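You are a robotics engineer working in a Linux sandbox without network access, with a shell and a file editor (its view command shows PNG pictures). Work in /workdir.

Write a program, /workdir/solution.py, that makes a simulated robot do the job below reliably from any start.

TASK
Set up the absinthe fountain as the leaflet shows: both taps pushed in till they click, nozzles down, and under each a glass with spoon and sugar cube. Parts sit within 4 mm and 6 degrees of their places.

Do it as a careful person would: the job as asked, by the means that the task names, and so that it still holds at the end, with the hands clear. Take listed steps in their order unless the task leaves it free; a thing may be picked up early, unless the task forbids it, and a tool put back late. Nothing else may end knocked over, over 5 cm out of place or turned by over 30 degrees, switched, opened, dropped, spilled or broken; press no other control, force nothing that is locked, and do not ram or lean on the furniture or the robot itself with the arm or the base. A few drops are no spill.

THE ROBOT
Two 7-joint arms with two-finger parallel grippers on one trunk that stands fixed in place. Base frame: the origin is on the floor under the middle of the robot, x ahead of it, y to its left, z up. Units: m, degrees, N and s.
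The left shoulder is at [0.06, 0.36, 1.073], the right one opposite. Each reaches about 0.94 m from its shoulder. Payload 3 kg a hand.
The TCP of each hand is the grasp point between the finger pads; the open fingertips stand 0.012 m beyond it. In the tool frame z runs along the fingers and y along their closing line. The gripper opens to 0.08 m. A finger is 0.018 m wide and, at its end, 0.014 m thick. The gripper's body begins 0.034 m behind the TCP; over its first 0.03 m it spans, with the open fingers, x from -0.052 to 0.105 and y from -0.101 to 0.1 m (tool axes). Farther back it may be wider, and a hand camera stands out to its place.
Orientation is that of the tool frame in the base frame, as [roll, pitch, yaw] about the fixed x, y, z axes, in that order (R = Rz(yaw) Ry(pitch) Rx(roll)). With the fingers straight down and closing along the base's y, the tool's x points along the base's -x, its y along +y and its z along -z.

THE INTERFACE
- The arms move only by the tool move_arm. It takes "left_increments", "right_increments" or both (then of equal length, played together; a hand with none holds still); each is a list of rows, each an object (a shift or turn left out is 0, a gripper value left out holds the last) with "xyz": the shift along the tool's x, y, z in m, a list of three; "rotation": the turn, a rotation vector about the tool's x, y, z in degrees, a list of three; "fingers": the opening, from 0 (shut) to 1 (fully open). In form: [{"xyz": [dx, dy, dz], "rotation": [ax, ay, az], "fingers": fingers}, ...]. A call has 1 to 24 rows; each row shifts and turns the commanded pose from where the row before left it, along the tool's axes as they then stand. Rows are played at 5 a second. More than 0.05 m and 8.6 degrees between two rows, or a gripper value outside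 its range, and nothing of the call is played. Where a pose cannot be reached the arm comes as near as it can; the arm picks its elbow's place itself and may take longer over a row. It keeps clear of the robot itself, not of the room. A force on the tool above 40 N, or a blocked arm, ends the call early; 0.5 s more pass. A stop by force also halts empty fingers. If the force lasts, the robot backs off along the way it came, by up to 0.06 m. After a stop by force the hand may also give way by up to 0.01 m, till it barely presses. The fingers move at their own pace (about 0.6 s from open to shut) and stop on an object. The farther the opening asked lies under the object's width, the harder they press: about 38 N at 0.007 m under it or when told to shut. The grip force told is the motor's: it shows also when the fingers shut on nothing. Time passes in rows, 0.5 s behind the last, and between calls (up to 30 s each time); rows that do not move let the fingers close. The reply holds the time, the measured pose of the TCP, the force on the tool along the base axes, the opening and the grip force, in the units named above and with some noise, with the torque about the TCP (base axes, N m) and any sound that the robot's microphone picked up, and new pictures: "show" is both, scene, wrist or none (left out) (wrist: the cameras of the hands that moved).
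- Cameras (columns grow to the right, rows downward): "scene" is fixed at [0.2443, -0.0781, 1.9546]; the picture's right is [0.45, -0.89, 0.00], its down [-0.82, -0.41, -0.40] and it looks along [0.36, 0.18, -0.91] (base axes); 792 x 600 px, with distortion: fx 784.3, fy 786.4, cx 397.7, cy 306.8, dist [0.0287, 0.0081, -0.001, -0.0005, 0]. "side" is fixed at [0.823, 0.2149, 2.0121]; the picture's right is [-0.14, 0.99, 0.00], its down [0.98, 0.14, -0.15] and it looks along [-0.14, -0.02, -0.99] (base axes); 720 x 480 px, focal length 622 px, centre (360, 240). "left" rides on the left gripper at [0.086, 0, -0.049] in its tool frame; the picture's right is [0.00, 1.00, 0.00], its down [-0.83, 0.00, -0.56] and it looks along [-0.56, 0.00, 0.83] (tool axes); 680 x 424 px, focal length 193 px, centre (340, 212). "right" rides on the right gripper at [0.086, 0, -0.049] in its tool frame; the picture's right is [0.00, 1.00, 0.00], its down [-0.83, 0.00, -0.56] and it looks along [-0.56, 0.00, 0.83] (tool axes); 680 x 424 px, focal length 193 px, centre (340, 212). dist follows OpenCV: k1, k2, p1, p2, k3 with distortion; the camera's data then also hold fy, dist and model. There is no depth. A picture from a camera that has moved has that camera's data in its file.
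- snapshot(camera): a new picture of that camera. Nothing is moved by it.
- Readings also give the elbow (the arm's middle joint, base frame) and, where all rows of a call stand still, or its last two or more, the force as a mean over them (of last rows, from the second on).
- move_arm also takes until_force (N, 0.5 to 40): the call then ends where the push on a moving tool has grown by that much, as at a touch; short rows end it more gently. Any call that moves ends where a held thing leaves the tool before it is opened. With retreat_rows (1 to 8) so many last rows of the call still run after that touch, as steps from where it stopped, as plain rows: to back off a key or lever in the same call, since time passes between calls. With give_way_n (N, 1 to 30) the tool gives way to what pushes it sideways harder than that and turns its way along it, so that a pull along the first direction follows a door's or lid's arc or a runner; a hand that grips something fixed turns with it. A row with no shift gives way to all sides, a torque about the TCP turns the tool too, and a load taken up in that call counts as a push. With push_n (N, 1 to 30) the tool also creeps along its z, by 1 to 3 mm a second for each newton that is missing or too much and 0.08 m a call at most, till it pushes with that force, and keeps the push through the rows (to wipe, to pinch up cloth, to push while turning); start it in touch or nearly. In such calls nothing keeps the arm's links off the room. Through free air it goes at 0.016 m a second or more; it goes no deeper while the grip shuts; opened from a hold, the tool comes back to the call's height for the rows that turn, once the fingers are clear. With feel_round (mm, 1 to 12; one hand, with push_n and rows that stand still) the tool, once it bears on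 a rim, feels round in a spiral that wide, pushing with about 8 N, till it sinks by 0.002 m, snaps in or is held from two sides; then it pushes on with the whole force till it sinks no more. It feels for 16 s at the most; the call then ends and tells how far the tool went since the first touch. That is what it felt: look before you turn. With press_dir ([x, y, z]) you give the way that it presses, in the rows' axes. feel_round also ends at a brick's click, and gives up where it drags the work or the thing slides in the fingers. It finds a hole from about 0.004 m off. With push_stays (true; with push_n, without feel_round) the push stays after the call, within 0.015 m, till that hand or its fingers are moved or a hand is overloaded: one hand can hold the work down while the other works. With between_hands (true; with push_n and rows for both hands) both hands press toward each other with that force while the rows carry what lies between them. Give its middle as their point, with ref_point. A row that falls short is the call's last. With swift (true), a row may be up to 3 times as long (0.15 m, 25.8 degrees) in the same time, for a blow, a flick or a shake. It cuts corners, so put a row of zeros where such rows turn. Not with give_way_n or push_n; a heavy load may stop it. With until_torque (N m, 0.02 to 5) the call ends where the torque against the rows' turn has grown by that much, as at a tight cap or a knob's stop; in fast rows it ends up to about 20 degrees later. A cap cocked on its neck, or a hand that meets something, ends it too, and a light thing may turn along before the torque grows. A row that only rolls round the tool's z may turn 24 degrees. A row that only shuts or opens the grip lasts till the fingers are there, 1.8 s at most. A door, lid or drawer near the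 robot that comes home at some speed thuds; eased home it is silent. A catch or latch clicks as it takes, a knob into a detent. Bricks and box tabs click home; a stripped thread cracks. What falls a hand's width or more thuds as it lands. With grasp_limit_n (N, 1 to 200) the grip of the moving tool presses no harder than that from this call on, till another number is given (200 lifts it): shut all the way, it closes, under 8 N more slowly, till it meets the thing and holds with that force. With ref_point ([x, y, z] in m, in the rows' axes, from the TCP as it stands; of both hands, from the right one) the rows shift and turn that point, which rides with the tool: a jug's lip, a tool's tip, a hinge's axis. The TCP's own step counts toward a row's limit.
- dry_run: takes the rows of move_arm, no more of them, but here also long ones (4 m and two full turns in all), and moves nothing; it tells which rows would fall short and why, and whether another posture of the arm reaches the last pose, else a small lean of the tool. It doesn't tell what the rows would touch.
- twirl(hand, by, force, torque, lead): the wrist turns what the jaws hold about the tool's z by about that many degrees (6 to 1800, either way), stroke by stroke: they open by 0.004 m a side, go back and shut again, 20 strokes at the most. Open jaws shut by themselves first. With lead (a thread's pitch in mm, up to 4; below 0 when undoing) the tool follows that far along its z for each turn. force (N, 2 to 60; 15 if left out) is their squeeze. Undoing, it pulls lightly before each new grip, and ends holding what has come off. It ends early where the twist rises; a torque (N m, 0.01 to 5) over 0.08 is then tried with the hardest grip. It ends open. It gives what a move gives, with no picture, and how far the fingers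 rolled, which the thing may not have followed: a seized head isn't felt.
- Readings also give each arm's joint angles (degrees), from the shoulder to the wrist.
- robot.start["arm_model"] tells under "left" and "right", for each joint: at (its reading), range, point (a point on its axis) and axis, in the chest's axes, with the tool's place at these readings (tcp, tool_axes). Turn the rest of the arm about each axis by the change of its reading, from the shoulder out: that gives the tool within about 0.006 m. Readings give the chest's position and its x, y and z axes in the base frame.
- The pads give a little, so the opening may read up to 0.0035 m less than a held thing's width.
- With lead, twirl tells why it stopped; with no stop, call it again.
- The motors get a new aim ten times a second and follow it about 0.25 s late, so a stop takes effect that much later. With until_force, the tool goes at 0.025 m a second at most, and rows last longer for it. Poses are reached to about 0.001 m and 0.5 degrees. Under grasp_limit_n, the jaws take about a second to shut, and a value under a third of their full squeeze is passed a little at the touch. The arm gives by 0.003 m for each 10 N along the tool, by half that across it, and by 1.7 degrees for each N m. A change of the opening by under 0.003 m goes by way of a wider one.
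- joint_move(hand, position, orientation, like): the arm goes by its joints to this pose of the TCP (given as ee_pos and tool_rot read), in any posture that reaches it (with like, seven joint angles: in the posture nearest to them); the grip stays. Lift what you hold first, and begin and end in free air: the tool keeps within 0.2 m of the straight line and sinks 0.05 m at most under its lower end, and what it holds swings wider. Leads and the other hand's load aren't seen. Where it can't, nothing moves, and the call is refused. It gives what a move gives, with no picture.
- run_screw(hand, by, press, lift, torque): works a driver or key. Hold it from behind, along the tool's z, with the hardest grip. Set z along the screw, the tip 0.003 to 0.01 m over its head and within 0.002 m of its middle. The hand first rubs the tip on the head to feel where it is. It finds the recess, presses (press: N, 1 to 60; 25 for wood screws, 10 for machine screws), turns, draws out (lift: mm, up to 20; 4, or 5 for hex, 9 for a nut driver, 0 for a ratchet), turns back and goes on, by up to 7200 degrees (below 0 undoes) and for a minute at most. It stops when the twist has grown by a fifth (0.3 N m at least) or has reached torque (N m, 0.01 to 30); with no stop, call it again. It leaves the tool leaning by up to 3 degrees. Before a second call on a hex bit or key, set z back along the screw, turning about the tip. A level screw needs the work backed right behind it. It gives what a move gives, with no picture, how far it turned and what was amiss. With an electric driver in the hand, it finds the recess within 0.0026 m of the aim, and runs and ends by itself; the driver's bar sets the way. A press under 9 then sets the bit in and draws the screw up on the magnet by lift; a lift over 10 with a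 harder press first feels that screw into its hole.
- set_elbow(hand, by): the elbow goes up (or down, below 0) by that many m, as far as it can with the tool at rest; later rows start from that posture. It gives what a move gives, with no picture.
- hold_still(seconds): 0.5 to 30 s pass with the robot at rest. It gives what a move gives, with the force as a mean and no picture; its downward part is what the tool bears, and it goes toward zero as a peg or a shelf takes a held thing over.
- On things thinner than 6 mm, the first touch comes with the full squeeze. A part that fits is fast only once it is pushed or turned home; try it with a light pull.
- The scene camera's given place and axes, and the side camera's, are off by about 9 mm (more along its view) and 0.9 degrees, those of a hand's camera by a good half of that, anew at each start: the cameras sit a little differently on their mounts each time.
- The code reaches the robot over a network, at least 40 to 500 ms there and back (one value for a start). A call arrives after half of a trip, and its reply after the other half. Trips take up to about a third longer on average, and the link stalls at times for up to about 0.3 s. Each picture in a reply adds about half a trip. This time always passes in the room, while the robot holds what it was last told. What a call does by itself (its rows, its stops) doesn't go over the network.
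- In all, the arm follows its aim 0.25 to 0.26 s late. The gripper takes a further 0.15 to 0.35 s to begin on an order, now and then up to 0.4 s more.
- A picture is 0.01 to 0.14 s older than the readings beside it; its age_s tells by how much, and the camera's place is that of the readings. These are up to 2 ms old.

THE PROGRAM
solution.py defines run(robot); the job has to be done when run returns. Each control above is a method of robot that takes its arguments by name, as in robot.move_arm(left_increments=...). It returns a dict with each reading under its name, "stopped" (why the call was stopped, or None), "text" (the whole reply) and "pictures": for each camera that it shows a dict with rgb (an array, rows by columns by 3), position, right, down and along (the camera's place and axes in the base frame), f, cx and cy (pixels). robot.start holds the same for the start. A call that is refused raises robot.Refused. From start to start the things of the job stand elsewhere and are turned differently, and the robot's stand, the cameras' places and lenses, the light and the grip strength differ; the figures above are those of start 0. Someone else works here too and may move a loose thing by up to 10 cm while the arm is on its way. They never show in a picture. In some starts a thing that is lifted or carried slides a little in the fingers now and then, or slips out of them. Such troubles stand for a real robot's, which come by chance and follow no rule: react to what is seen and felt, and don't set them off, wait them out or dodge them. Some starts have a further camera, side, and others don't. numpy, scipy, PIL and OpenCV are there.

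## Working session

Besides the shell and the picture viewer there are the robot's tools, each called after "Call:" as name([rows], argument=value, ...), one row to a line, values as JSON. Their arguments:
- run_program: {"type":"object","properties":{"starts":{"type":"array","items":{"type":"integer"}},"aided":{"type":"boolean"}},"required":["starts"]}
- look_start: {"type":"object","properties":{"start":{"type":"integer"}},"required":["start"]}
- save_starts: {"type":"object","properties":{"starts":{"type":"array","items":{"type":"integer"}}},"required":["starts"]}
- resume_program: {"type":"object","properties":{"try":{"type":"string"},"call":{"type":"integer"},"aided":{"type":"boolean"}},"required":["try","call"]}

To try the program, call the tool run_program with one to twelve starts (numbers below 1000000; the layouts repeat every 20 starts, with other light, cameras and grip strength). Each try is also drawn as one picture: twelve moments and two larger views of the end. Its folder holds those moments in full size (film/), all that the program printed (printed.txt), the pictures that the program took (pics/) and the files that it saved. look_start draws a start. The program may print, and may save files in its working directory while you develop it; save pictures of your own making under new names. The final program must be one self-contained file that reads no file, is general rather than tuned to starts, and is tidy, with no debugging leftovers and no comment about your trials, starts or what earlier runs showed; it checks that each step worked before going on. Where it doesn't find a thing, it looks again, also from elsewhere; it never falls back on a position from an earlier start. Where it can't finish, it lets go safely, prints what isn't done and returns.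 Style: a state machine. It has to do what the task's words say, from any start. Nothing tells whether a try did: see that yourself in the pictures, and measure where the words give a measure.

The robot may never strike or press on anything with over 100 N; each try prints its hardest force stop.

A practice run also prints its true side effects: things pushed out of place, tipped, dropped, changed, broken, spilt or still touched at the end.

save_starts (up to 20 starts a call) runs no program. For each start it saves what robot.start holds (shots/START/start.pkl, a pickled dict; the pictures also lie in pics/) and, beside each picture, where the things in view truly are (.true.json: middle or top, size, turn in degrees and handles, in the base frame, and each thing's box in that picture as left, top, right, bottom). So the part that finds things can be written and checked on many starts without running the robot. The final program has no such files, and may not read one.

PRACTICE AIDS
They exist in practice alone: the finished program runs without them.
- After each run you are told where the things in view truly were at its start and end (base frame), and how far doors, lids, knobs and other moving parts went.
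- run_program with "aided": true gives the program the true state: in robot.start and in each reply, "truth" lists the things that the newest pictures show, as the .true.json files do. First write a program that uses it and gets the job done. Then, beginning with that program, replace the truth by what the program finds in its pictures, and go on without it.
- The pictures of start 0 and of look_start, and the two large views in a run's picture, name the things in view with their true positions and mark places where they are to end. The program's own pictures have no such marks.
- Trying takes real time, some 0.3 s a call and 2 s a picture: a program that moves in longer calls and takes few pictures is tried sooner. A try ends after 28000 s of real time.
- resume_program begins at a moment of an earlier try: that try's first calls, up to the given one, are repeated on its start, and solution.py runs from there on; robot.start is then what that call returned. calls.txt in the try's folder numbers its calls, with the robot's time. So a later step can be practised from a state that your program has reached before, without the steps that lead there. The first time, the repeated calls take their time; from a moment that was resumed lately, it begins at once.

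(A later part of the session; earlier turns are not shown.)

```bash
cd /workdir && cat src/h_job.py
```

```text
# ---------------------------------------------------------------- the job

SURVEY = {
    "left": [((0.55, 0.30, 1.05), 0, 0), ((0.62, 0.33, 1.00), -40, 15), ((0.66, 0.12, 0.98), -20, -10),
             ((0.72, 0.15, 1.00), 80, 0), ((0.76, 0.22, 0.98), 0, 25), ((0.80, 0.34, 1.00), 30, 0),
             ((0.66, 0.36, 1.00), 55, 10)],
    "right": [((0.55, -0.20, 1.05), 0, 0), ((0.62, -0.25, 1.00), 40, 15), ((0.68, 0.00, 0.98), 20, -10),
              ((0.72, -0.05, 1.00), -80, 0), ((0.76, -0.08, 0.98), 0, 25), ((0.82, -0.20, 0.98), -20, 0),
              ((0.66, -0.26, 0.96), -30, 0)]}
PARK = {"left": tool_pose((0.42, 0.33, 1.08)), "right": tool_pose((0.42, -0.35, 1.08))}
INVENTORY = [BASE, TAP_BLOCK, DISH, GLOBE, STEM, BASKET, GLASS, GLASS, TAP, TAP, SPOON, SPOON, SPOON_REST, LID, CUBE, CUBE]
FIXTURES = (TAP_BLOCK, DISH, SPOON_REST)
SQUEEZE = {GLASS: 20, CUBE: 20}                            # N; the others take the full grip
SEATING_FORCE = {BASE: 12, SPOON: 2, CUBE: 2}              # N; 4 for the others
CLICK_FORCE = 7
BLOCKED_AT = {STEM: 8, GLOBE: 7, BASKET: 8, LID: 4}        # mm short of its place at which a part has not gone in
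FEELERS = [(0, 0), (0, 1), (1, 0), (-1, 0), (0, -1), (1, 1), (-1, 1), (-1, -1), (1, -1), (0, 2), (2, 0), (-2, 0), (0, -2)]
MOST_SETBACKS, MOST_MOVES, MOST_INSPECTIONS = 14, 45, 3

State = Enum("State", "SURVEY FIND PLAN_NEXT APPROACH LOOK SEARCH GRIP CARRY AIM SEAT PUSH_HOME RELEASE CHECK "
                      "TRUE_UP RECOVER INSPECT FINISH DONE")


def misfit(part, frame):
    """How far a part is from a pose, as a share of what is allowed. A tap's place is set by its click."""
    distance, angle = gap(part.frame, frame)
    return max(distance / ((7 if part.kind is TAP else 4) * MM), angle / (5 if part.kind is TAP else 6))


class Job:
    """The state machine. Each state is the method of its name, which gives the next state."""

    def __init__(self, robot):
        readings = dict(robot.start)
        self.hands = {name: Hand(robot, name, readings) for name in HANDS}
        self.steps, self.parts, self.views = leaflet_steps(), [], []
        self.rest, self.room, self.planner = {}, None, None
        self.plan, self.trail, self.sought, self.vouched = None, [], [], None
        self.surveys = self.moves = self.setbacks = self.inspections = 0

    def run(self):
        state = State.SURVEY
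        while state is not State.DONE:
            try:
                state = getattr(self, state.name.lower())()
            except (Setback, self.hands["left"].robot.Refused) as setback:
                print(f"Setback in {state.name}: {setback}.")
                self.setbacks += 1
                if state is State.FINISH:
                    state = State.DONE
                else:
                    state = State.RECOVER if self.plan and self.setbacks <= MOST_SETBACKS else State.FINISH
        undone = [step.name for step in self.steps if not step.part]
        print(f"Not done: {', '.join(undone)}." if undone else "The fountain is set up.")

    # ------------------------------------------------------------ helpers

    @property
    def hand(self):
        return self.hands[self.plan.hand]

    def others(self, part):
        return [other for other in self.parts if other is not part]

    def obstacles(self, hand):
        other, = (other for other in self.hands.values() if other is not hand)
        return Obstacles(self.room, self.others(hand.load), other.balls())

    def travel(self, hand, posture):
        """Take an empty hand to a posture, with the other one out of the way."""
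        for other in self.hands.values():
            if other is not hand:
                self.park(other)
        self.go(hand, posture)

    def go(self, hand, posture):
        path = hand.arm.joint_path(hand.joints, posture, hand_balls(hand.width), self.obstacles(hand))
        if path is None:
            raise Setback(f"no free way for the {hand.name} arm")
        for joints in path:
            hand.take_posture(joints)

    def park(self, hand):
        if gap(hand.tool, PARK[hand.name])[0] > 0.04:
            self.go(hand, self.rest[hand.name])

    def look_at(self, point, count):
        """Pictures of a point from several sides."""
        views = []
        for name, posture in viewpoints(self.planner, point, count):
            self.travel(self.hands[name], posture)
            views.append(self.hands[name].look())
        return views

    def look_round(self, part, count):
        """A picture from where the hand is, and some from those poses nearby that show most of a part."""
        hand, start = self.hand, self.hand.tool
        views = [hand.look()]
        for tool in vantages(hand, views[0], part, self.obstacles(hand))[:count]:
            hand.move(tool, stride=0.012)
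            views.append(hand.look())
            hand.move(start, stride=0.012)
        return views

    def measure(self, part, views, shift, turn):
        """Correct the pose of a part by the views; tells whether they show it there."""
        freedom = level_freedom(part.kind, shift, turn)
        if part.kind is TAP and part.position[2] > self.room.table + 0.1:
            freedom[2, 3:] = 12 * part.frame[:3, 0]         # in its socket it can only roll
        frame, match = fit(part.kind, part.frame, views, self.others(part), freedom)
        if match > LEAST_MATCH:
            part.frame = frame
        return match > LEAST_MATCH

    def verify(self, part, frame, views, limit):
        """The misfit of a part at a pose, after a second look if it seems over the limit; None if it is not there."""
        if self.measure(part, views, 4, 6) and misfit(part, frame) < limit:
            return misfit(part, frame)
        part.frame = frame
        return misfit(part, frame) if self.measure(part, views + self.look_at(part.position, 3), 7, 12) else None

    def relocate(self, part, views, low, high):
        """Look for a part anywhere between two corners; the base takes along what stands on it."""
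        load = [other for other in self.parts if other is part or part.placed and other.placed]
        rest = [other for other in self.parts if other not in load and other not in self.sought]
        found = best_part(part.kind, views, rest, self.room.table, low, high, anywhere=True)
        if found:
            change = found.frame @ inverse(part.frame)
            for other in load:
                other.frame = change @ other.frame
        return bool(found)

    def reopen(self, part):
        """Count the step of a part, and all that rest on it, as not done; gives their parts."""
        freed = []
        for step in self.steps:
            if step.part and (step.part is part or step.host and not step.host.part):
                freed.append(step.part)
                step.part.placed, step.part = False, None
        return freed

    def take_hold(self, tool):
        """Shut the fingers at about the tool pose of the planned grasp."""
        hand, part = self.hand, self.plan.part
        hand.set_fingers(0, grasp_limit_n=SQUEEZE.get(part.kind, 200))
        self.check_grip()
        missed = inverse(hand.tool) @ tool
        tilt = Rotation.from_matrix(missed[:3, :3]).as_rotvec(degrees=True)[1]
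        hand.load, hand.held = part, pose(missed[:3, 3] * (1, 0, 1), (0, tilt, 0)) @ inverse(self.plan.grasp.frame)

    def check_grip(self):
        if abs(self.hand.width - self.plan.grasp.width + MM) > 4 * MM:
            raise Setback(f"the {self.plan.part.kind.name} is not in the fingers")

    def follow_slide(self, views):
        """Take into account how the held part has slid since it was gripped. A cube hardly shows between the fingers."""
        self.check_grip()
        if self.plan.part.kind is not CUBE:
            self.hand.held = held_pose(self.views[0], views)

    def aimed(self, shift=(0, 0, 0)):
        """The tool's pose at which the held part is at its target, shifted."""
        return self.hand.bearing(shifted(self.plan.target, shift))

    def lower(self, tool):
        """Lower the held part until it bears; gives how far the tool stays above a pose."""
        hand, kind = self.hand, self.plan.part.kind
        hand.feel(raised(tool, -5 * MM), SEATING_FORCE.get(kind, 4), MM if kind in (SPOON, CUBE) else 1.5 * MM)
        return hand.tool[2, 3] - tool[2, 3]

    def press(self, tool):
        """Push the held tap along its axis to a little beyond a pose; tells whether it clicked."""
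        self.hand.sounds.clear()
        self.hand.feel(shifted(tool, 9 * MM * self.plan.target[:3, 0]), CLICK_FORCE, MM)
        self.check_grip()
        return any("snap" in sound or "click" in sound for sound in self.hand.sounds)

    def let_go(self):
        hand = self.hand
        hand.load = None
        hand.set_fingers(self.plan.grasp.release)
        hand.move(*way_out(hand.tool)[1:], stride=0.01)

    def put_back(self):
        """Carry the held part back along its way, and set it down where it came from."""
        hand, origin, path = self.hand, self.plan.origin, dense(self.trail)
        nearest = int(np.argmin(np.linalg.norm(path[:, :3, 3] - (hand.tool @ hand.held)[:3, 3], axis=1)))
        hover = raised(origin, first_lift(self.plan.part.kind))
        back = [frame for frame in path[:nearest + 1][::-1] if gap(frame, origin)[0] > gap(hover, origin)[0]]
        hand.move(*map(hand.bearing, back + [hover]), stride=0.018)
        self.follow_slide([hand.look()])
        hand.settle(hand.bearing(hover))
        self.lower(hand.bearing(origin))
        self.plan.part.frame = origin
        self.let_go()

    # ------------------------------------------------------------ states

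    def survey(self):
        """Take pictures all over the table, calibrate the cameras by them and measure the room."""
        for name in reversed(HANDS):
            self.hands[name].move(PARK[name], stride=0.04)
        shift = np.array([-0.02, 0.025 * (-1) ** self.surveys, 0.01]) * min(self.surveys, 1)
        for name, hand in self.hands.items():
            for position, azimuth, lean in SURVEY[name]:
                hand.move(tool_pose(position + shift, azimuth, lean), stride=0.04)
                self.views.append(hand.look())
            hand.move(PARK[name], stride=0.04)
            self.rest[name] = hand.joints
        self.surveys += 1
        self.views = self.views[-20:]
        corrections, cloud = calibrate(self.views)
        for name, hand in self.hands.items():
            hand.correction = corrections[name]
        self.room = measure_room(self.views, cloud)
        return State.FIND

    def find(self):
        self.parts, missing = [], []
        for kind in INVENTORY:
            part = best_part(kind, self.views, self.parts, self.room.table, *self.room.corners())
            if part:
                self.parts.append(part)
            elif kind not in FIXTURES or self.surveys == 1:
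                missing.append(kind.name)
        if missing:
            print(f"Not found: {', '.join(missing)}.")
            return State.SURVEY if self.surveys < 3 else State.FINISH
        self.views = []
        self.planner = Planner({name: hand.arm for name, hand in self.hands.items()},
                               {name: hand.balls() for name, hand in self.hands.items()},
                               self.room, self.parts, self.steps)
        return State.PLAN_NEXT

    def plan_next(self):
        if self.sought:
            return State.SEARCH
        first, base = self.steps[0], self.planner.base
        if not self.steps[1].part:
            base.placed = self.planner.base_stands_well()
            first.part = base if base.placed else None
        if not self.planner.due():
            return State.INSPECT
        self.moves += 1
        plan = self.planner.next_move() if self.moves <= MOST_MOVES else None
        if not plan:
            print(f"No way found to set the {self.planner.due()[0].name}.")
            return State.FINISH
        self.plan = plan
        return State.APPROACH

    def approach(self):
        self.hand.set_fingers(self.plan.grasp.opening)
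        self.travel(self.hand, self.plan.posture)
        self.hand.settle(raised(self.plan.grasp.tool(self.plan.part), LOOK_HEIGHT), MM)
        return State.LOOK

    def look(self):
        part = self.plan.part
        if self.measure(part, self.look_round(part, 1), 5, 10):
            return State.GRIP
        print(f"The {part.kind.name} is no longer where it was.")
        self.sought.append(part)
        return State.SEARCH

    def search(self):
        """Look for a part round where it was, and then all over the table."""
        part, (low, high) = self.sought[0], self.room.corners()
        point = np.r_[part.position[:2], self.room.table]
        views = self.look_at(point, 3)
        near = [other for other in self.parts if (other.kind is BASE or not other.placed) and other not in self.sought
                and np.linalg.norm(other.position[:2] - point[:2]) < 0.15]
        for other in [other for other in near if not self.measure(other, views, 3, 4)]:
            self.relocate(other, views, other.position[:2] - 0.13, other.position[:2] + 0.13)
        found = False
        if part.placed and part.kind is not BASE:
            found = self.measure(part, self.look_at(part.position, 3), 5, 8)
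            self.sought += [] if found else self.reopen(part)[1:]
        if not found and not self.relocate(part, views, point[:2] - 0.15, point[:2] + 0.15):
            for y in np.linspace(low[1], high[1], 6)[1:-1]:
                views += self.look_at(np.array([(low[0] + high[0]) / 2, y, self.room.table]), 2)
            if not self.relocate(part, views, low, high):
                print(f"The {part.kind.name} was not found again.")
                return State.FINISH
        self.vouched = self.sought.pop(0)
        return State.PLAN_NEXT

    def grip(self):
        hand, plan = self.hand, self.plan
        tool = plan.grasp.tool(plan.part)
        hand.settle(raised(tool, LOOK_HEIGHT - 0.015), MM)
        if not hand.feel(tool, 4, 0.005):
            hand.settle(tool)
        elif gap(hand.tool, tool)[0] < 4 * MM:
            hand.move(raised(hand.tool, 0.7 * MM))
        else:
            raise Setback(f"the fingers met something on the way to the {plan.part.kind.name}")
        self.take_hold(tool)
        plan.origin = plan.grasp.start(plan.part)
        self.trail, self.views = [plan.origin], [hand.look()]
        return State.CARRY

    def carry(self):
        hand, plan = self.hand, self.plan
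        self.trail += [raised(plan.origin, first_lift(plan.part.kind)),
                       *plan.route.waypoints(plan.origin, shifted(plan.target, plan.goal.hover))]
        hand.move(hand.bearing(self.trail[1]), stride=0.008)
        self.check_grip()
        hand.move(*map(hand.bearing, self.trail[2:]), stride=0.008 if plan.part.kind is BASE else 0.018)
        self.check_grip()
        return State.AIM

    def aim(self):
        """Measure what is to bear the part, and how the part sits in the fingers."""
        plan, step = self.plan, self.plan.goal.step
        if not step or not step.host:
            self.follow_slide([self.hand.look()])
            return State.SEAT
        host, known = step.host.part, step.host.part.frame
        views = self.look_round(host, 2 if step.kind is TAP else 1)
        self.follow_slide(views)
        if not self.measure(host, views, 3, 3 * (host.kind is not STEM)) and host is not self.vouched:
            self.sought.append(host)
            raise Setback(f"the {step.host.name} is not seen where it was")
        if step.loose and gap(known, host.frame)[0] < 3 * MM:
            host.frame = known
        plan.goal = step.goal(self.planner.base.frame)
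        return State.PUSH_HOME if step.kind is TAP else State.SEAT

    def seat(self):
        """Lower the part into its place; where it does not go in, feel round for the way."""
        hand, plan = self.hand, self.plan
        limit = BLOCKED_AT.get(plan.part.kind, 8) * MM if plan.goal.step else np.inf
        for x, y in FEELERS:
            shift = np.array([x, y, 0]) * 1.6 * MM
            hand.settle(self.aimed(plan.goal.hover + shift))
            short = self.lower(self.aimed(shift))
            self.check_grip()
            if short < limit:
                return State.RELEASE
            hand.move(raised(hand.tool, 8 * MM), stride=0.004)
            self.follow_slide([hand.look()])
        raise Setback(f"the {plan.part.kind.name} did not go in")

    def push_home(self):
        """Push the tap in until it clicks; where it sticks, try again a little to one side."""
        hand, axes = self.hand, self.plan.target[:3, :3]
        for y, z in FEELERS:
            shift = axes @ (0, y, z) * 2 * MM
            before = shift - 0.014 * axes[:, 0]
            hand.settle(self.aimed(before), 0.2 * MM)
            if self.press(self.aimed(shift)):
                return State.RELEASE
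            hand.move(self.aimed(before), stride=0.002)
            self.follow_slide([hand.look()])
        raise Setback("the tap did not click")

    def release(self):
        self.plan.part.frame = self.plan.goal.frame
        self.let_go()
        self.plan.posture = self.hand.joints
        return State.CHECK

    def check(self):
        """See that the part has come to rest in its place; the first tries are judged more strictly."""
        part, step = self.plan.part, self.plan.goal.step
        limit = min(0.75 + 0.1 * step.tries, 1) if step and step.host else np.inf
        off = self.verify(part, self.plan.goal.frame, self.look_round(part, 1), limit)
        if off is None:
            print(f"The {part.kind.name} is not seen where it was put.")
            self.sought.append(part)
        elif off >= limit:
            print(f"The {step.name} does not sit true.")
            step.tries += 1
            if part.kind is TAP:
                return State.TRUE_UP if step.tries < 5 else State.FINISH
        elif step:
            step.part, part.placed = part, True
        return State.PLAN_NEXT

    def true_up(self):
        """Grip a tap that sits askew in its socket, turn it upright and press it home."""
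        hand, part = self.hand, self.plan.part
        tool = self.plan.grasp.tool(part)
        self.travel(hand, self.plan.posture)
        hand.move(*way_out(tool)[::-1], stride=0.008)
        hand.settle(tool)
        self.take_hold(tool)
        tool = hand.bearing(upright(part.position, yaw_of(part.frame)))
        hand.move(tool, stride=0.005)
        self.press(tool)
        return State.RELEASE

    def recover(self):
        """Set down what the hand still holds, or draw it back from what it has lost."""
        hand, plan = self.hand, self.plan
        self.planner.failed.append((plan.hand, plan.grasp))
        hand.call("hold_still", seconds=1)
        if hand.load and hand.width > plan.grasp.width - 5 * MM:
            self.put_back()
        elif hand.load or plan.part.distance(hand.tool[None, :3, 3])[0] < 0.02:
            if hand.load:
                plan.part.frame = upright(np.r_[(hand.tool @ hand.held)[:2, 3], self.room.table])
                self.sought.append(hand.load)
            hand.load = None
            hand.set_fingers(plan.grasp.opening)
            hand.move(raised(hand.tool @ pose((0, 0, -0.02)), 0.03), stride=0.01)
        return State.PLAN_NEXT

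    def inspect(self):
        """Look the fountain over from both sides; what is no longer in its place is done again."""
        self.inspections += 1
        views = [view for step in self.steps if step.kind is CUBE for view in self.look_at(raised(step.part.frame, 0.03)[:3, 3], 2)]
        for step in self.steps:
            part = step.part
            if step.kind not in (GLASS, SPOON, CUBE, TAP):
                continue
            off = self.verify(part, step.goal(self.planner.base.frame).frame if step.loose else part.frame, views, 1)
            if off is None or off >= 1:
                print(f"The {step.name} is no longer in its place.")
                freed = self.reopen(part)
                self.sought += freed if off is None else []
                return State.PLAN_NEXT if self.inspections < MOST_INSPECTIONS else State.FINISH
        return State.FINISH

    def finish(self):
        for hand in self.hands.values():
            if hand.load:
                self.put_back()
            if self.planner:
                self.park(hand)
        return State.DONE


def run(robot):
    Job(robot).run()
```

```bash
cd /workdir && cat dev/spy.py dev/dropbench.py dev/drops.py dev/dv.py dev/lg.py dev/plantest.py; cat /tmp/tr.sh; ls; ls runs | tail -30
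```

```text
# ---- development spy
import pickle,time,traceback,sys
np.set_printoptions(precision=1,suppress=True,linewidth=200)
KIND={'fountain base':BASE,'fountain stem':STEM,'fountain globe':GLOBE,'ice basket':BASKET,'fountain lid':LID,'absinthe glass':GLASS,'absinthe spoon':SPOON,'sugar cube':CUBE,'fountain tap':TAP,'tap block':TAP_BLOCK,'spoon rest':SPOON_REST,'sugar dish':DISH}
def from_truth(t):
    k=KIND[t['name']];c=np.array(t['centre'],float);yaw=t['yaw']
    if k is SPOON: return Part(k,upright([c[0],c[1],t['foot_top_z'][0]],yaw+180)@pose((.028,0,0)))
    if k is TAP: return Part(k,upright([c[0],c[1],t['foot_top_z'][0]+.030],yaw+90)@pose((-.018,0,0)))
    return Part(k,upright([c[0],c[1],t['foot_top_z'][0]],yaw))
def desc(p):
    t=p.grasp.tool(p.part);u=p.target@p.grasp.frame
    az=lambda t:np.degrees(np.arctan2(-t[1,0],-t[0,0]))
    n=p.goal.step.name if p.goal.step else '~'+p.part.kind.name
    return f"{n}@{p.part.position[0]:.2f},{p.part.position[1]:.2f}>{p.target[0,3]:.2f},{p.target[1,3]:.2f}:{p.hand[0].upper()}{180-tilt_of(t):.0f}({az(t):.0f}>{az(u):.0f}){p.cost:.1f}"
T0=time.time();LOG=open('log.pkls','wb');SPY={'state':'','job':None,'truth':[],'calls':0};TR=open('trace.txt','w')
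def note(*a): print(*a,file=TR,flush=True)
def err(kind,frame):
    T=[t for t in SPY['truth'] if KIND.get(t['name']) is kind and 'size' in t]
    if not T: return ''
    t=min(T,key=lambda t:np.linalg.norm(from_truth(t).position-frame[:3,3]));q=from_truth(t)
    a=wrap(yaw_of(frame)-yaw_of(q.frame),kind.period) if kind.period else 0
    return f"err{(frame[:3,3]-q.position)*1e3} yaw{a:.1f} tilt{t['tilt']}"
_call=Hand.call
def call(self,control,**a):
    try: r=_call(self,control,**a)
    except self.robot.Refused as e: note('     REFUSED',control,e,self.joints,a.get('like'));raise
    SPY['calls']+=1
    if r.get('truth') and r.get('pictures'): SPY['truth']=r['truth']
    odd=[l for l in r['text'].split('\n') if l.startswith('heard')]
    if r['stopped'] or odd: note('     stop' if r['stopped'] else '     ',SPY['calls'],str(r['stopped'])[11:].replace('the force on the tool changed by as much as was asked','asked')[:60 if 'as was asked' not in str(r['stopped']) else 28],odd,self.reading('force'))
    return r
Hand.call=call
_look=Hand.look
def look(self):
    v=_look(self);J=SPY['job']
    pickle.dump(dict(state=SPY['state'],move=J.moves,call=SPY['calls'],hand=self.name,png=cv2.imencode('.png',v.rgb)[1].tobytes(),f=v.focal,centre=v.centre,tool=v.tool,opening=v.opening,
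      correction=self.correction,load=v.load and (v.load.kind.name,v.load.frame),truth=SPY['truth'],parts=[(p.kind.name,p.frame,p.placed) for p in J.parts if p is not self.load],
      part=J.plan and (J.plan.part.kind.name,J.plan.part.frame),step=J.plan and J.plan.goal.step and J.plan.goal.step.name),LOG);LOG.flush()
    if v.load: note('     held',v.load.kind.name,'w%.1f'%(v.opening*1e3),err(v.load.kind,v.load.frame))
    return v
Hand.look=look
_measure=Job.measure
def measure(self,part,views,shift,turn):
    global fit
    before=part.frame;keep=fit;M=[]
    def fit(*a,**k):
        r=keep(*a,**k);M.append(r[1]);return r
    try: ok=_measure(self,part,views,shift,turn)
    finally: fit=keep
    note('     measure',part.kind.name,len(views),'m%.2f'%M[-1],'d',(part.position-before[:3,3])*1e3,'%.1f'%wrap(yaw_of(part.frame)-yaw_of(before)),err(part.kind,part.frame))
    return ok
Job.measure=measure
_lower=Job.lower
def lower(self,tool):
    r=_lower(self,tool);note('     lower %.1f'%(r*1e3));return r
Job.lower=lower
_press=Job.press
def press(self,tool):
    r=_press(self,tool);note('     press',r,(inverse(self.plan.target)@self.hand.tool@self.hand.held)[:3,3]*1e3);return r
Job.press=press
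_slide=Job.follow_slide
def slide(self,views):
    b=self.hand.held;_slide(self,views);d=gap(b,self.hand.held)
    if d[0]>1e-5: note('     slide %.1f mm %.1f deg'%(d[0]*1e3,d[1]),err(self.plan.part.kind,self.hand.tool@self.hand.held))
Job.follow_slide=slide
def spy(name):
    f=getattr(Job,name)
    def g(self):
        SPY['state']=name;SPY['job']=self;t=time.process_time();c=SPY['calls']
        if name in('search','recover','finish','inspect','survey','push_home','true_up'): note('  ',name,c)
        try: r=f(self)
        except Setback as e: note('   SETBACK',name,e);raise
        if name=='plan_next' and r is State.APPROACH: note(self.moves,desc(self.plan),'call',c,'t%.0f'%self.hand.readings['t'],'cpu%.0f'%(time.process_time()-t))
        if name=='find': note('found',len(self.parts),'cpu%.0f'%(time.process_time()-t),'table %.4f'%self.room.table);pickle.dump(vars(self.room),open('room.pkl','wb'))
        return r
    setattr(Job,name,g)
for s in State:
    if s is not State.DONE: spy(s.name.lower())
_run=run
def run(robot):
    try: _run(robot)
    except Exception: traceback.print_exc(file=sys.stdout);note(traceback.format_exc())
    finally: LOG.close();note('cpu',time.process_time(),'calls',SPY['calls'],'wall',time.time()-T0,'MB',__import__('resource').getrusage(0).ru_maxrss//1024,'t',SPY['job'].hands['left'].readings['t'])

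# ---- drop bench: lift, tilt, open the fingers, look
import random as _r
def drop_plan(self):
    if not hasattr(self,'todo'):
        self.rng=np.random.default_rng(int(abs(self.parts[0].position[1])*1e4))
        self.todo=[p for k in (SPOON,TAP,LID,BASKET,GLASS,STEM,GLOBE) for p in self.parts if p.kind is k]
    while self.todo:
        part=self.todo.pop(0);self.moves+=1
        others=self.others(part)
        room=self.room
        pts=np.array([(x,y,room.table+.02) for x in np.arange(room.front+.1,.82,.03) for y in np.arange(room.right+.1,room.wall-.15,.03)])
        free=np.min([o.distance(pts) for o in others],axis=0)-.15*np.linalg.norm(pts[:,:2]-part.position[:2],axis=1)
        for k in np.argsort(-free)[:12:2]:
            fr=upright((*pts[k,:2],room.table+.0),yaw_of(part.frame)+self.rng.uniform(-40,40))
            if part.kind in(SPOON,TAP): fr=raised(fr,.04)
            plan=self.planner.direct(part,Goal(fr,np.array([0,0,self.rng.uniform(.04,.09)])))
            if plan: self.plan=plan;return State.APPROACH
    return State.FINISH
def drop(self):
    hand,part=self.hand,self.plan.part
    sign=1 if (hand.tool@pose(turn=(0,10,0)))[2,2]>hand.tool[2,2] else -1
    if 180-tilt_of(hand.tool)>10: sign=-sign
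    ang={SPOON:10,TAP:10,LID:45}.get(part.kind,35)
    try: hand.move(hand.tool@pose(turn=(0,sign*ang,0)))
    except Setback: pass
    hand.look()
    hand.load=None;hand.set_fingers(.08);hand.call('hold_still',seconds=2)
    part.frame=upright(np.r_[(hand.tool@hand.held)[:2,3],self.room.table])
    hand.move(raised(hand.tool,.05))
    SPY['state']='search';self.look_at(part.position,3)
    T=[t for t in SPY['truth'] if KIND.get(t['name']) is part.kind]
    if T:
        t=min(T,key=lambda t:np.linalg.norm(np.array(t['centre'][:2])-part.position[:2]))
        print(part.kind.name,'moved %.0f'%(1e3*np.linalg.norm(np.array(t['centre'][:2])-part.position[:2])),t['centre'],t['size'],t['yaw'],t['tilt'],t['foot_top_z'],hand.sounds[-1:])
        part.frame=upright((*t['centre'][:2],self.room.table))
    hand.sounds.clear()
    return State.PLAN_NEXT
Job.plan_next=drop_plan;Job.aim=drop
Job.search=lambda self:(self.sought.clear(),State.PLAN_NEXT)[1]
spy('plan_next');spy('aim')
exec(open('/workdir/dev/lg.py').read())
def drops():
    out=[]
    for run in [f'025_start{s}' for s in (0,3,4,6,7,9)]:
        G=groups(run,('search','grip'))
        for a,g in zip(G,G[1:]):
            if a[0]['state']!='grip' or g[0]['state']!='search': continue
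            k=K[a[0]['load'][0]];before=[from_truth(t).position for t in a[0]['truth'] if KIND.get(t['name']) is k and 'size' in t]
            org=a[0]['load'][1][:3,3]
            T={tuple(t['centre']):t for e in g for t in e['truth'] if KIND.get(t['name']) is k and 'size' in t}
            seen=[t for t in a[0]['truth'] if KIND.get(t['name']) is k and 'size' in t and np.linalg.norm(from_truth(t).position-org)>.02]
            T=[t for t in T.values() if all(np.linalg.norm(np.array(t['centre'])-s['centre'])>.004 for s in seen) and t['centre'][2]>.7]
            if not T: continue
            t=min(T,key=lambda t:np.linalg.norm(np.array(t['centre'][:2])-g[0]['part'][1][:2,3]))
            out.append((run[-1]+'.'+str(g[0]['move']),k,g,t))
    return out
def crop(v,c,r=.08,size=190):
    c=np.array(c);uv,_=v.project(c[None]);s=int(v.focal*r/((c-v.eye)@v.frame[:3,2]));u,w=uv[0].astype(int)
    im=np.pad(v.rgb,((300,300),(300,300),(0,0)))[w+300-s:w+300+s,u+300-s:u+300+s,::-1]
    return cv2.resize(im,(size,size),interpolation=cv2.INTER_CUBIC)[::-1,::-1].copy()
if __name__=='__main__':
    ims=[]
    for name,k,g,t in drops():
        if k.name not in sys.argv[1:] or t['tilt']==0: continue
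        v=min([view_of(e) for e in g],key=lambda v:np.linalg.norm(v.eye-t['centre'])/max(unit(np.array(t['centre'])-v.eye)@v.frame[:3,2],.01))
        im=crop(v,t['centre'],{'tap':.05}.get(k.name,.09));cv2.putText(im,f"{name} t{t['tilt']} z{t['centre'][2]}",(2,12),0,.45,(0,255,255),1);ims.append(im)
    sheet(ims,1400)
import sys,pickle,os
sys.path.insert(0,'/workdir');sys.path.insert(0,'/workdir/dev')
import glob
exec(''.join(open(f).read() for f in sorted(glob.glob('/workdir/src/*.py'))))
np.set_printoptions(precision=2,suppress=True,linewidth=200)
KIND={'fountain base':BASE,'fountain stem':STEM,'fountain globe':GLOBE,'ice basket':BASKET,'fountain lid':LID,'absinthe glass':GLASS,'absinthe spoon':SPOON,'sugar cube':CUBE,'fountain tap':TAP,'tap block':TAP_BLOCK,'spoon rest':SPOON_REST,'sugar dish':DISH}
def from_truth(t):
    k=KIND[t['name']];c=np.array(t['centre'],float);yaw=t['yaw']
    if k is SPOON: return Part(k,upright([c[0],c[1],t['foot_top_z'][0]],yaw+180)@pose((.028,0,0)))
    if k is TAP: return Part(k,upright([c[0],c[1],t['foot_top_z'][0]+.030],yaw+90)@pose((-.018,0,0)))
    return Part(k,upright([c[0],c[1],t['foot_top_z'][0]],yaw))
def truth_parts(start):
    import truthlib
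    return [from_truth(t) for t in truthlib.things(start) if t['name'] in KIND]
def corr(e): return pose(np.array(e[:3])*MM,e[3:])
def draw(view,parts,others=None,box=None,sc=3,focus=None):
    """overlay; picture turned upright"""
    pts=[]
    for p in parts:
        P,_,w=p.kind.outline(carry(inverse(p.frame),view.eye));P=carry(p.frame,P)
        uv,ins=view.project(P);ins&=~view.hidden(P,[o for o in (others or parts) if o is not p]);pts.append(uv[ins])
    if box is None:
        a=np.vstack(pts if focus is None else [pts[focus]])
        if len(a)==0: return np.zeros((10,10,3),np.uint8)
        box=np.r_[np.maximum(a.min(0)-10,0),np.minimum(a.max(0)+10,[680,424])].astype(int)
    if sc<0: sc=-sc/max(box[2]-box[0],box[3]-box[1])
    im=cv2.resize(view.rgb[box[1]:box[3],box[0]:box[2],::-1].copy(),None,fx=sc,fy=sc,interpolation=cv2.INTER_CUBIC)
    im=(255*(im/255.)**.75).astype(np.uint8)
    for uv in np.vstack(pts):
        q=((uv-box[:2]+.5)*sc-.5)*16;cv2.circle(im,(int(q[0]),int(q[1])),10,(255,0,255),-1,cv2.LINE_AA,4)
    return im[::-1,::-1].copy()
def sheet(ims,W=1500,f='/tmp/a.png'):
    rows=[[]];w=0
    for i in ims:
        if w+i.shape[1]>W and rows[-1]: rows.append([]);w=0
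        rows[-1].append(i);w+=i.shape[1]+3
    R=[np.hstack([np.pad(i,((0,max(j.shape[0] for j in r)-i.shape[0]+3),(0,3),(0,0))) for i in r]) for r in rows]
    W=max(r.shape[1] for r in R);cv2.imwrite(f,np.vstack([np.pad(r,((0,0),(0,W-r.shape[1]),(0,0))) for r in R]))
def xviews(run,E):
    L=pickle.load(open(f'/workdir/runs/{run}/log.pkl','rb'))
    return [View(h,r['pictures'][h],tool_of(r,h),r.get(h+'_grip_width',.08),corr(E[h])) for t,h,r in L]
E0={'left':[-1.83,1.8,-1.33,-.24,.13,.15],'right':[-3.89,-8.38,-.45,-.06,.28,-.44]}
E6={'left':[-1.93,-1.01,5.65,.14,.39,.07],'right':[-4.02,.57,-1.99,-.25,.14,.17]}
def start_of(st): return pickle.load(open(f'/workdir/shots/{st%20}/start.pkl','rb'))
def arms_of(s):
    chest=pose(s['chest position']);chest[:3,:3]=np.transpose(s['chest axes'])
    return {h:Arm(s['arm_model'][h],chest) for h in HANDS}
DISHY={0:-.135,1:-.285,2:-.135,3:-.135,4:-.185,5:-.235,6:-.285,7:-.085,8:-.235,9:-.235,10:-.135,11:-.185,12:-.135,13:-.185,14:-.185,15:-.135,16:-.285,17:-.285,18:-.285,19:-.285}
def room_of(st):
    d=DISHY[st%20]
    by=[p for p in truth_parts(st%20) if p.kind is BASE][0].position[1]
    return Room(.74,.511,.93,d-.143,d+.864,upright((1.005,by+.04,.87))@pose(turn=(0,-60,0)))

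def tool_of(r,h):
    f=pose(r[h+'_ee_pos']);f[:3,:3]=Rotation.from_euler('xyz',r[h+'_tool_rot'],degrees=True).as_matrix();return f
SURV=(21,22,24,25,26,28,31,33,35,36)
def survey_of(st):
    L=pickle.load(open(f'/workdir/runs/014_start{st}/log.pkl','rb'));C,cloud,val=pickle.load(open(f'/workdir/runs/014_start{st}/cal.pkl','rb'))
    return [View(h,r['pictures'][h],tool_of(r,h),.08,C[h]) for t,h,r in L],cloud
exec(open('/workdir/dev/dv.py').read())
K={k.name:k for k in KIND.values()}
def load(run):
    if os.path.exists(f'/workdir/runs/{run}/log.pkl'): return pickle.load(open(f'/workdir/runs/{run}/log.pkl','rb'))
    f=open(f'/workdir/runs/{run}/log.pkls','rb');L=[]
    while True:
        try: L.append(pickle.load(f))
        except EOFError: return L
def view_of(e):
    rgb=cv2.imdecode(np.frombuffer(e['png'],np.uint8),1)
    return View(e['hand'],dict(rgb=rgb,f=e['f'],cx=e['centre'][0]+.5,cy=e['centre'][1]+.5),e['tool'],e['opening'],e['correction'],e['load'] and Part(K[e['load'][0]],e['load'][1]))
def parts_of(e): return [Part(K[n],f,p) for n,f,p in e['parts']]
def true_parts(e): return [from_truth(t) for t in e['truth'] if t['name'] in KIND and 'size' in t]
def nearest_true(e,kind,frame):
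    T=[p for p in true_parts(e) if p.kind is kind]
    return min(T,key=lambda p:gap(p.frame,frame)[0]) if T else None
def groups(run,states):
    L=load(run);out=[]
    for key,g in itertools.groupby(L,key=lambda e:(e['move'],e['state'])):
        if key[1] in states: out.append(list(g))
    return out
def error(kind,frame,true):
    a=wrap(yaw_of(frame)-yaw_of(true.frame),kind.period) if kind.period else 0
    return np.r_[(frame[:3,3]-true.position)*1e3,a]
RUNS=[f'022_start{s}' for s in (0,3,4,6,7,9)]
def room_in(run):
    import re
    s=open(f'/workdir/runs/{run}/trace.txt').read();s=s[s.index('Room('):];s=s[:s.index(']]))')+4]
    return eval(s.replace('array(','np.array(').replace('np.np.','np.'))
HOST={'stem':'base','globe':'stem','basket':'globe','lid':'basket','glass':'base','spoon':'glass','cube':'spoon','tap':'globe'}
def cases(kindname,runs=None):
    out=[]
    for run in runs or RUNS:
        for g in groups(run,('look','aim','check')):
            e=g[0]
            if e['state']=='aim':
                if not e['step'] or HOST.get(e['part'][0])!=kindname: continue
                fr=min([f for n,f,p in e['parts'] if n==kindname],key=lambda f:gap(f,e['load'][1])[0])
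            elif e['part'][0]==kindname: fr=e['part'][1]
            else: continue
            t=nearest_true(e,K[kindname],fr)
            if t is None or gap(t.frame,fr)[0]>.012: continue
            out.append((run[-2:]+e['state'][0]+str(e['move']),g,fr,t.frame))
    return out
def evaluate(C,kind,label='',show=1.8):
    E={};bad=[]
    for name,g,fr,t in C:
        others=[Part(kind if n==kind.name else K[n],f) for n,f,p in g[0]['parts'] if gap(f,fr)[0]>1e-6]
        s,tt={'look':(5,10),'aim':(3,3),'check':(4,6)}[g[0]['state']]
        f,m=fit(kind,fr,[view_of(e) for e in g],others,level_freedom(kind,s,tt))
        e=error(kind,f,Part(kind,t));E.setdefault(g[0]['state'],[]).append(np.r_[np.hypot(*e[:2]),abs(e[3]),m])
        if np.hypot(*e[:2])>show: bad.append('%s:%.1f'%(name,np.hypot(*e[:2])))
    print(label,kind.name,*['%s n%d rms%.2f max%.1f yaw%.1f m%.2f/%.2f |'%(s,len(v),np.sqrt(np.mean(np.array(v)[:,0]**2)),np.max(np.array(v)[:,0]),np.max(np.array(v)[:,1]),np.mean(np.array(v)[:,2]),np.min(np.array(v)[:,2])) for s,v in E.items()],*bad,flush=True)
import time
exec(open('/workdir/dev/dv.py').read())
def desc(p):
    t=p.grasp.tool(p.part);u=p.target@p.grasp.frame
    az=lambda t:np.degrees(np.arctan2(-t[1,0],-t[0,0]))
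    n=p.goal.step.name.replace('left ','l').replace('right ','r')[:4] if p.goal.step else '~'+p.part.kind.name[:3]
    at='' if p.goal.step and p.part.kind is not BASE else '@%.2f,%.2f'%tuple(p.target[:2,3])
    return f"{n}{at}:{p.hand[0].upper()}{180-tilt_of(t):.0f}({az(t):.0f}>{az(u):.0f}){p.cost:.1f}"+('TW' if p.grasp.twist else '')
PJ={'left':[19,-35,-13,150,-9,64,12],'right':[-19,-35,13,150,9,64,-12]}
def simulate(st,P):
    arms=arms_of(start_of(st));room=Room(**pickle.load(open(f'/workdir/dev/room{st}.pkl','rb'))) if os.path.exists(f'/workdir/dev/room{st}.pkl') else room_of(st)
    parked={h:arms[h].all_balls(np.array([PJ[h]],float),hand_balls(.08))[0] for h in HANDS}
    S=leaflet_steps();pl=Planner(arms,parked,room,P,S);out=[];t=time.time()
    out.append('[%.0f]'%(pl.spare_reach(pl.base.frame[None])[0]*1e3))
    if pl.base_stands_well(): S[0].part=pl.base;pl.base.placed=True
    while pl.due() and len(out)<25:
        p=pl.next_move()
        if not p:
            s=pl.due()[0];out.append(s.name.upper()+'!!');part=pl.loose(s.kind)[0];g=s.goal(pl.base.frame)
        else: out.append(desc(p));part=p.part;g=p.goal
        part.frame=g.frame
        if g.step: g.step.part=part;part.placed=True
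    print(st,' '.join(out),'t%.0f'%(time.time()-t),flush=True)
if __name__=='__main__':
  for st in map(int,sys.argv[1:]): simulate(st,truth_parts(st))
#!/bin/bash
# tr.sh run from-regex to-regex
awk -v a="$2" -v b="$3" '$0~a{f=1} f&&b!=""&&$0~b{exit} f' /workdir/runs/$1/trace.txt | sed -e 's/^     / /; s/(left hand): //; s/(right hand): //; s/asked;[^[]*/ask /; s/  */ /g; s/\[ /[/g; s/ tilt0//; s/ yaw-\?0\.0//' | cut -c1-150
dev
geo.py
pics
runs
shots
solution.py
src
start0
truthlib.py
015_start0
016_start0
017_start6
018_start6
019_start6
020_start0
020_start4
021_start0
022_start0
022_start3
022_start4
022_start6
022_start7
022_start9
023_start0
023_start3
024_start41
024_start42
024_start45
024_start48
024_start50
024_start51
024_start52
024_start55
025_start0
025_start3
025_start4
025_start6
025_start7
025_start9
```

```bash
cd /workdir && export OMP_NUM_THREADS=1 OPENBLAS_NUM_THREADS=1; for s in 0 3 4 6 7 9; do echo "-- $s"; grep -E "moved" runs/025_start$s/printed.txt | cut -c1-170; done; python3 dev/drops.py tap spoon glass stem globe basket
```

```text
-- 0
spoon moved 34 [0.697, -0.007, 0.751] [0.148, 0.035, 0.002] -151.0 8 [0.739, 0.763] []
spoon moved 26 [0.705, -0.076, 0.751] [0.148, 0.035, 0.002] 159.0 9 [0.738, 0.763] []
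tap moved 79 [0.686, 0.554, 0.749] [0.024, 0.059, 0.051] 61.0 89 [0.733, 0.765] []
tap moved 154 [0.756, -0.065, 0.749] [0.024, 0.059, 0.051] 138.0 90 [0.733, 0.765] ['heard: thud']
lid moved 21 [0.582, 0.477, 0.761] [0.06, 0.06, 0.043] -168.0 0 [0.74, 0.783] []
basket moved 73 [0.625, 0.386, 0.767] [0.058, 0.057, 0.077] -29.0 86 [0.728, 0.806] []
glass moved 73 [0.776, -0.172, 0.769] [0.06, 0.058, 0.099] 109.0 88 [0.727, 0.81] ['heard: thud']
stem moved 185 [0.518, 0.337, 0.023] [0.054, 0.054, 0.145] -14.0 93 [-0.018, 0.064] ['heard: thud, thud']
globe moved 23 [0.88, 0.527, 0.795] [0.1, 0.1, 0.135] -52.0 62 [0.7, 0.889] []
-- 3
spoon moved 41 [0.688, -0.042, 0.755] [0.148, 0.035, 0.002] -150.0 11 [0.739, 0.771] []
spoon moved 30 [0.759, -0.148, 0.747] [0.148, 0.035, 0.002] 180.0 5 [0.74, 0.754] []
tap moved 93 [0.662, 0.492, 0.749] [0.024, 0.059, 0.051] 82.0 89 [0.733, 0.765] ['heard: thud']
tap moved 44 [0.738, 0.052, 0.752] [0.024, 0.059, 0.051] -118.0 75 [0.721, 0.783] []
basket moved 99 [0.607, 0.625, 0.767] [0.058, 0.057, 0.077] 6.0 86 [0.732, 0.801] []
glass moved 155 [0.699, -0.129, 0.77] [0.06, 0.058, 0.099] -67.0 86 [0.733, 0.807] ['heard: crash']
stem moved 130 [0.661, 0.41, 0.763] [0.054, 0.054, 0.145] -103.0 93 [0.732, 0.794] []
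-- 4
spoon moved 27 [0.76, -0.233, 0.741] [0.148, 0.035, 0.002] 175.0 0 [0.74, 0.742] ['heard: thud']
spoon moved 30 [0.613, -0.063, 0.741] [0.148, 0.035, 0.002] 152.0 0 [0.74, 0.742] ['heard: thud']
tap moved 105 [0.706, -0.071, 0.752] [0.024, 0.059, 0.051] 36.0 74 [0.721, 0.784] []
tap moved 79 [0.687, 0.287, 0.761] [0.024, 0.059, 0.051] -102.0 35 [0.723, 0.799] ['heard: thud']
lid moved 38 [0.797, 0.465, 0.761] [0.06, 0.06, 0.043] -144.0 0 [0.74, 0.783] []
basket moved 93 [0.613, 0.569, 0.767] [0.058, 0.057, 0.077] 2.0 86 [0.726, 0.808] []
glass moved 16 [0.753, -0.184, 0.794] [0.06, 0.058, 0.099] -80.0 11 [0.738, 0.849] []
stem moved 122 [0.616, 0.292, 0.763] [0.054, 0.054, 0.145] -168.0 93 [0.728, 0.797] []
-- 6
spoon moved 29 [0.735, -0.136, 0.741] [0.148, 0.035, 0.002] -148.0 0 [0.74, 0.742] []
spoon moved 29 [0.677, 0.011, 0.741] [0.148, 0.035, 0.002] -141.0 0 [0.74, 0.742] []
tap moved 88 [0.756, 0.16, 0.761] [0.024, 0.059, 0.051] -100.0 36 [0.723, 0.799] ['heard: thud']
tap moved 87 [0.756, 0.16, 0.761] [0.024, 0.059, 0.051] -100.0 36 [0.723, 0.799] []
basket moved 281 [0.766, 0.094, 0.027] [0.058, 0.057, 0.077] -133.0 86 [-0.012, 0.066] ['heard: thud']
globe moved 16 [0.776, 0.304, 0.807] [0.1, 0.1, 0.135] -73.0 0 [0.74, 0.875] []
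-- 7
spoon moved 30 [0.731, 0.057, 0.741] [0.148, 0.035, 0.002] 170.0 0 [0.74, 0.742] []
spoon moved 60 [0.699, -0.009, 0.741] [0.148, 0.035, 0.002] 168.0 0 [0.74, 0.742] []
tap moved 119 [0.62, 0.213, 0.776] [0.024, 0.059, 0.051] -79.0 90 [0.746, 0.805] ['heard: thud']
tap moved 94 [0.764, 0.135, 0.772] [0.024, 0.059, 0.051] -97.0 53 [0.732, 0.813] ['heard: thud']
basket moved 137 [0.659, 0.549, 0.767] [0.058, 0.057, 0.077] 146.0 86 [0.725, 0.808] []
glass moved 49 [0.796, -0.069, 0.768] [0.06, 0.058, 0.099] -104.0 88 [0.727, 0.81] []
globe moved 35 [0.772, 0.477, 0.807] [0.1, 0.1, 0.135] 102.0 0 [0.74, 0.875] []
-- 9
spoon moved 29 [0.588, 0.305, 0.741] [0.148, 0.035, 0.002] -145.0 0 [0.74, 0.742] []
spoon moved 30 [0.581, -0.019, 0.741] [0.148, 0.035, 0.002] -161.0 0 [0.74, 0.742] []
tap moved 67 [0.736, 0.395, 0.758] [0.024, 0.059, 0.051] 179.0 60 [0.719, 0.797] []
tap moved 37 [0.706, 0.362, 0.749] [0.024, 0.059, 0.051] 41.0 89 [0.733, 0.765] []
basket moved 61 [0.712, 0.46, 0.767] [0.058, 0.057, 0.077] -119.0 86 [0.725, 0.809] []
stem moved 214 [0.641, 0.59, 0.763] [0.054, 0.054, 0.145] -92.0 93 [0.723, 0.803] []
globe moved 40 [0.658, 0.32, 0.795] [0.1, 0.1, 0.135] -127.0 62 [0.701, 0.889] []
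```

View /tmp/a.png

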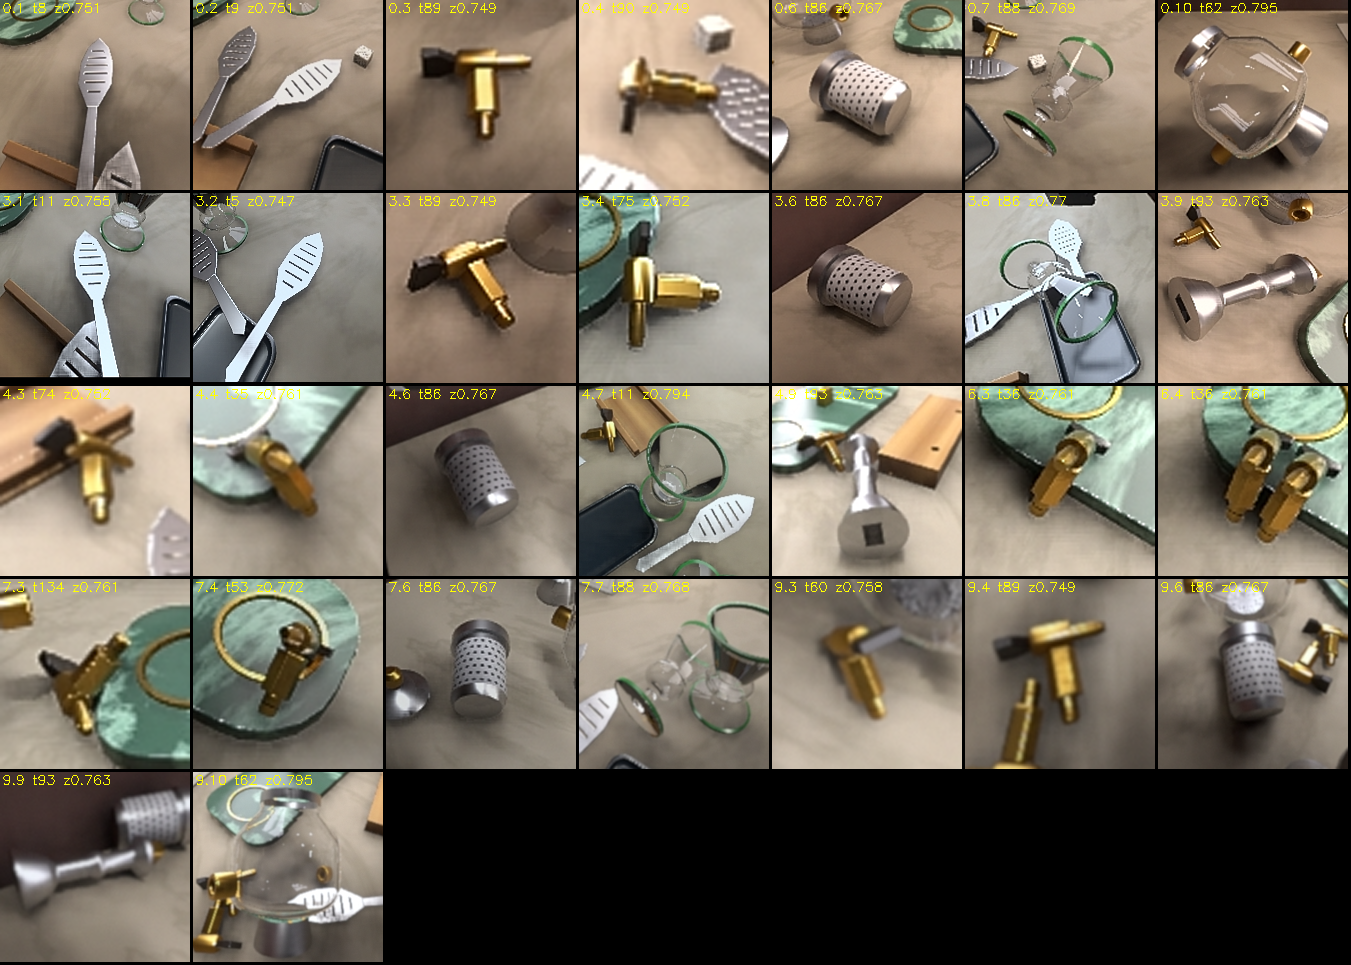

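View /workdir/start0/pics/000_scene.png

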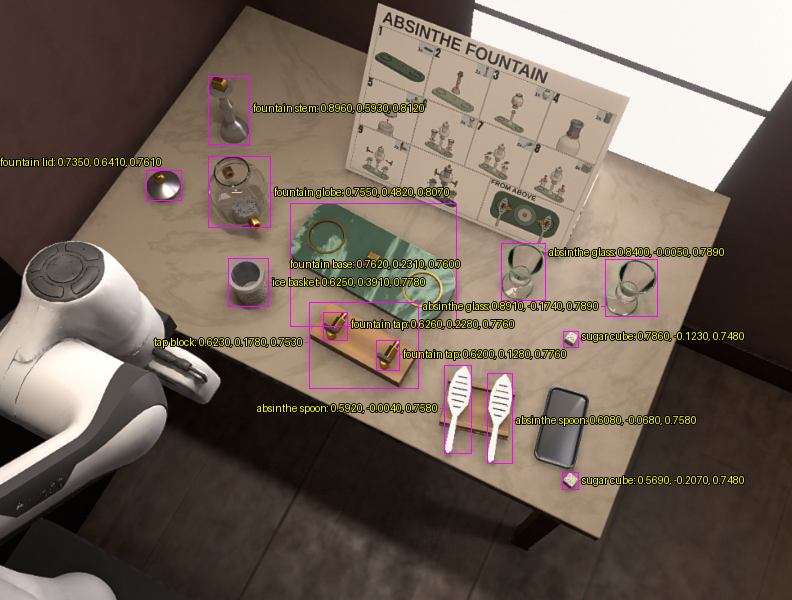

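```bash
cd /workdir && for r in runs/022_* runs/023_* runs/024_*; do echo "== $r"; grep -nE "SETBACK|left the|slide [0-9]+\.[0-9] mm|thud|crash" $r/trace.txt | awk '{ if ($0 ~ /slide/) { if ($3+0>1.5) print } else print }' | sed -e 's/  */ /g' | cut -c1-170 | head -12; done
```

```text
== runs/022_start0
17: SETBACK grip the globe is not in the fingers
99: SETBACK grip the fingers met something on the way to the cube
== runs/022_start3
163: SETBACK aim the globe is not where it was
== runs/022_start4
9: stop 50 row 22 (left hand): the held thing left the tool; the comman [] [ 0.7 -1.1 -1.2]
10: SETBACK carry the left hand did not get through (stopped in row 22 (left hand): the held thing left the tool; the commanded pose is now the measured one)
54: stop 227 row 5 (right hand): the held thing left the tool; the comman [] [0.6 0.3 0.2]
55: SETBACK carry the right hand did not get through (stopped in row 5 (right hand): the held thing left the tool; the commanded pose is now the measured one)
== runs/022_start6
== runs/022_start7
165: SETBACK aim the globe is not where it was
169: 662 ['heard: thud'] [-0.7 -0.7 0.3]
== runs/022_start9
119: SETBACK aim the globe is not where it was
== runs/023_start0
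== runs/023_start3
38: 158 ['heard: thud, thud, thud'] [ 0. 0. -0.4]
75: 283 ['heard: thud'] [ 0.7 -0.1 0.5]
77: 284 ['heard: thud'] [-0.3 0.8 0. ]
== runs/024_start41
== runs/024_start42
65: stop 307 row 7 (left hand): the held thing left the tool; the command [] [-0.9 0.1 1. ]
66: SETBACK carry the left hand did not get through (stopped in row 7 (left hand): the held thing left the tool; the commanded pose is now the measured one)
== runs/024_start45
24: SETBACK grip the fingers met something on the way to the basket
91: stop 404 row 1 (right hand): the held thing left the tool; the comman [] [-0.3 0.1 0.5]
== runs/024_start48
== runs/024_start50
26: slide 2.9 mm 0.3 deg err[ 23.7 -19.3 -21.3] yaw-0.2 tilt0
39: slide 2.8 mm 1.3 deg err[-1. 0.1 1.6] yaw-0.2 tilt1
43: slide 1.9 mm 1.0 deg err[ 0.8 -0.6 1.5] yaw-0.2 tilt1
47: slide 2.4 mm 0.2 deg err[ 0.4 -0.3 0.4] yaw0.8 tilt0
51: slide 1.7 mm 0.8 deg err[-0. -0.2 1.7] yaw0.7 tilt1
55: slide 2.1 mm 1.0 deg err[1.7 0.5 1.6] yaw0.7 tilt1
79: SETBACK seat the globe did not go in
== runs/024_start51
30: SETBACK grip the fingers met something on the way to the basket
84: stop 358 row 17 (left hand): the held thing left the tool; the comman ['heard: thud'] [-0.5 0.7 -1.4]
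85: SETBACK carry the left hand did not get through (stopped in row 17 (left hand): the held thing left the tool; the commanded pose is now the measured one)
== runs/024_start52
42: SETBACK carry the lid is not in the fingers
48: stop 262 row 22 (left hand): the held thing left the tool; the comman ['heard: thud'] [ 0. 0. -1.]
49: SETBACK carry the left hand did not get through (stopped in row 22 (left hand): the held thing left the tool; the commanded pose is now the measured one)
== runs/024_start55
```

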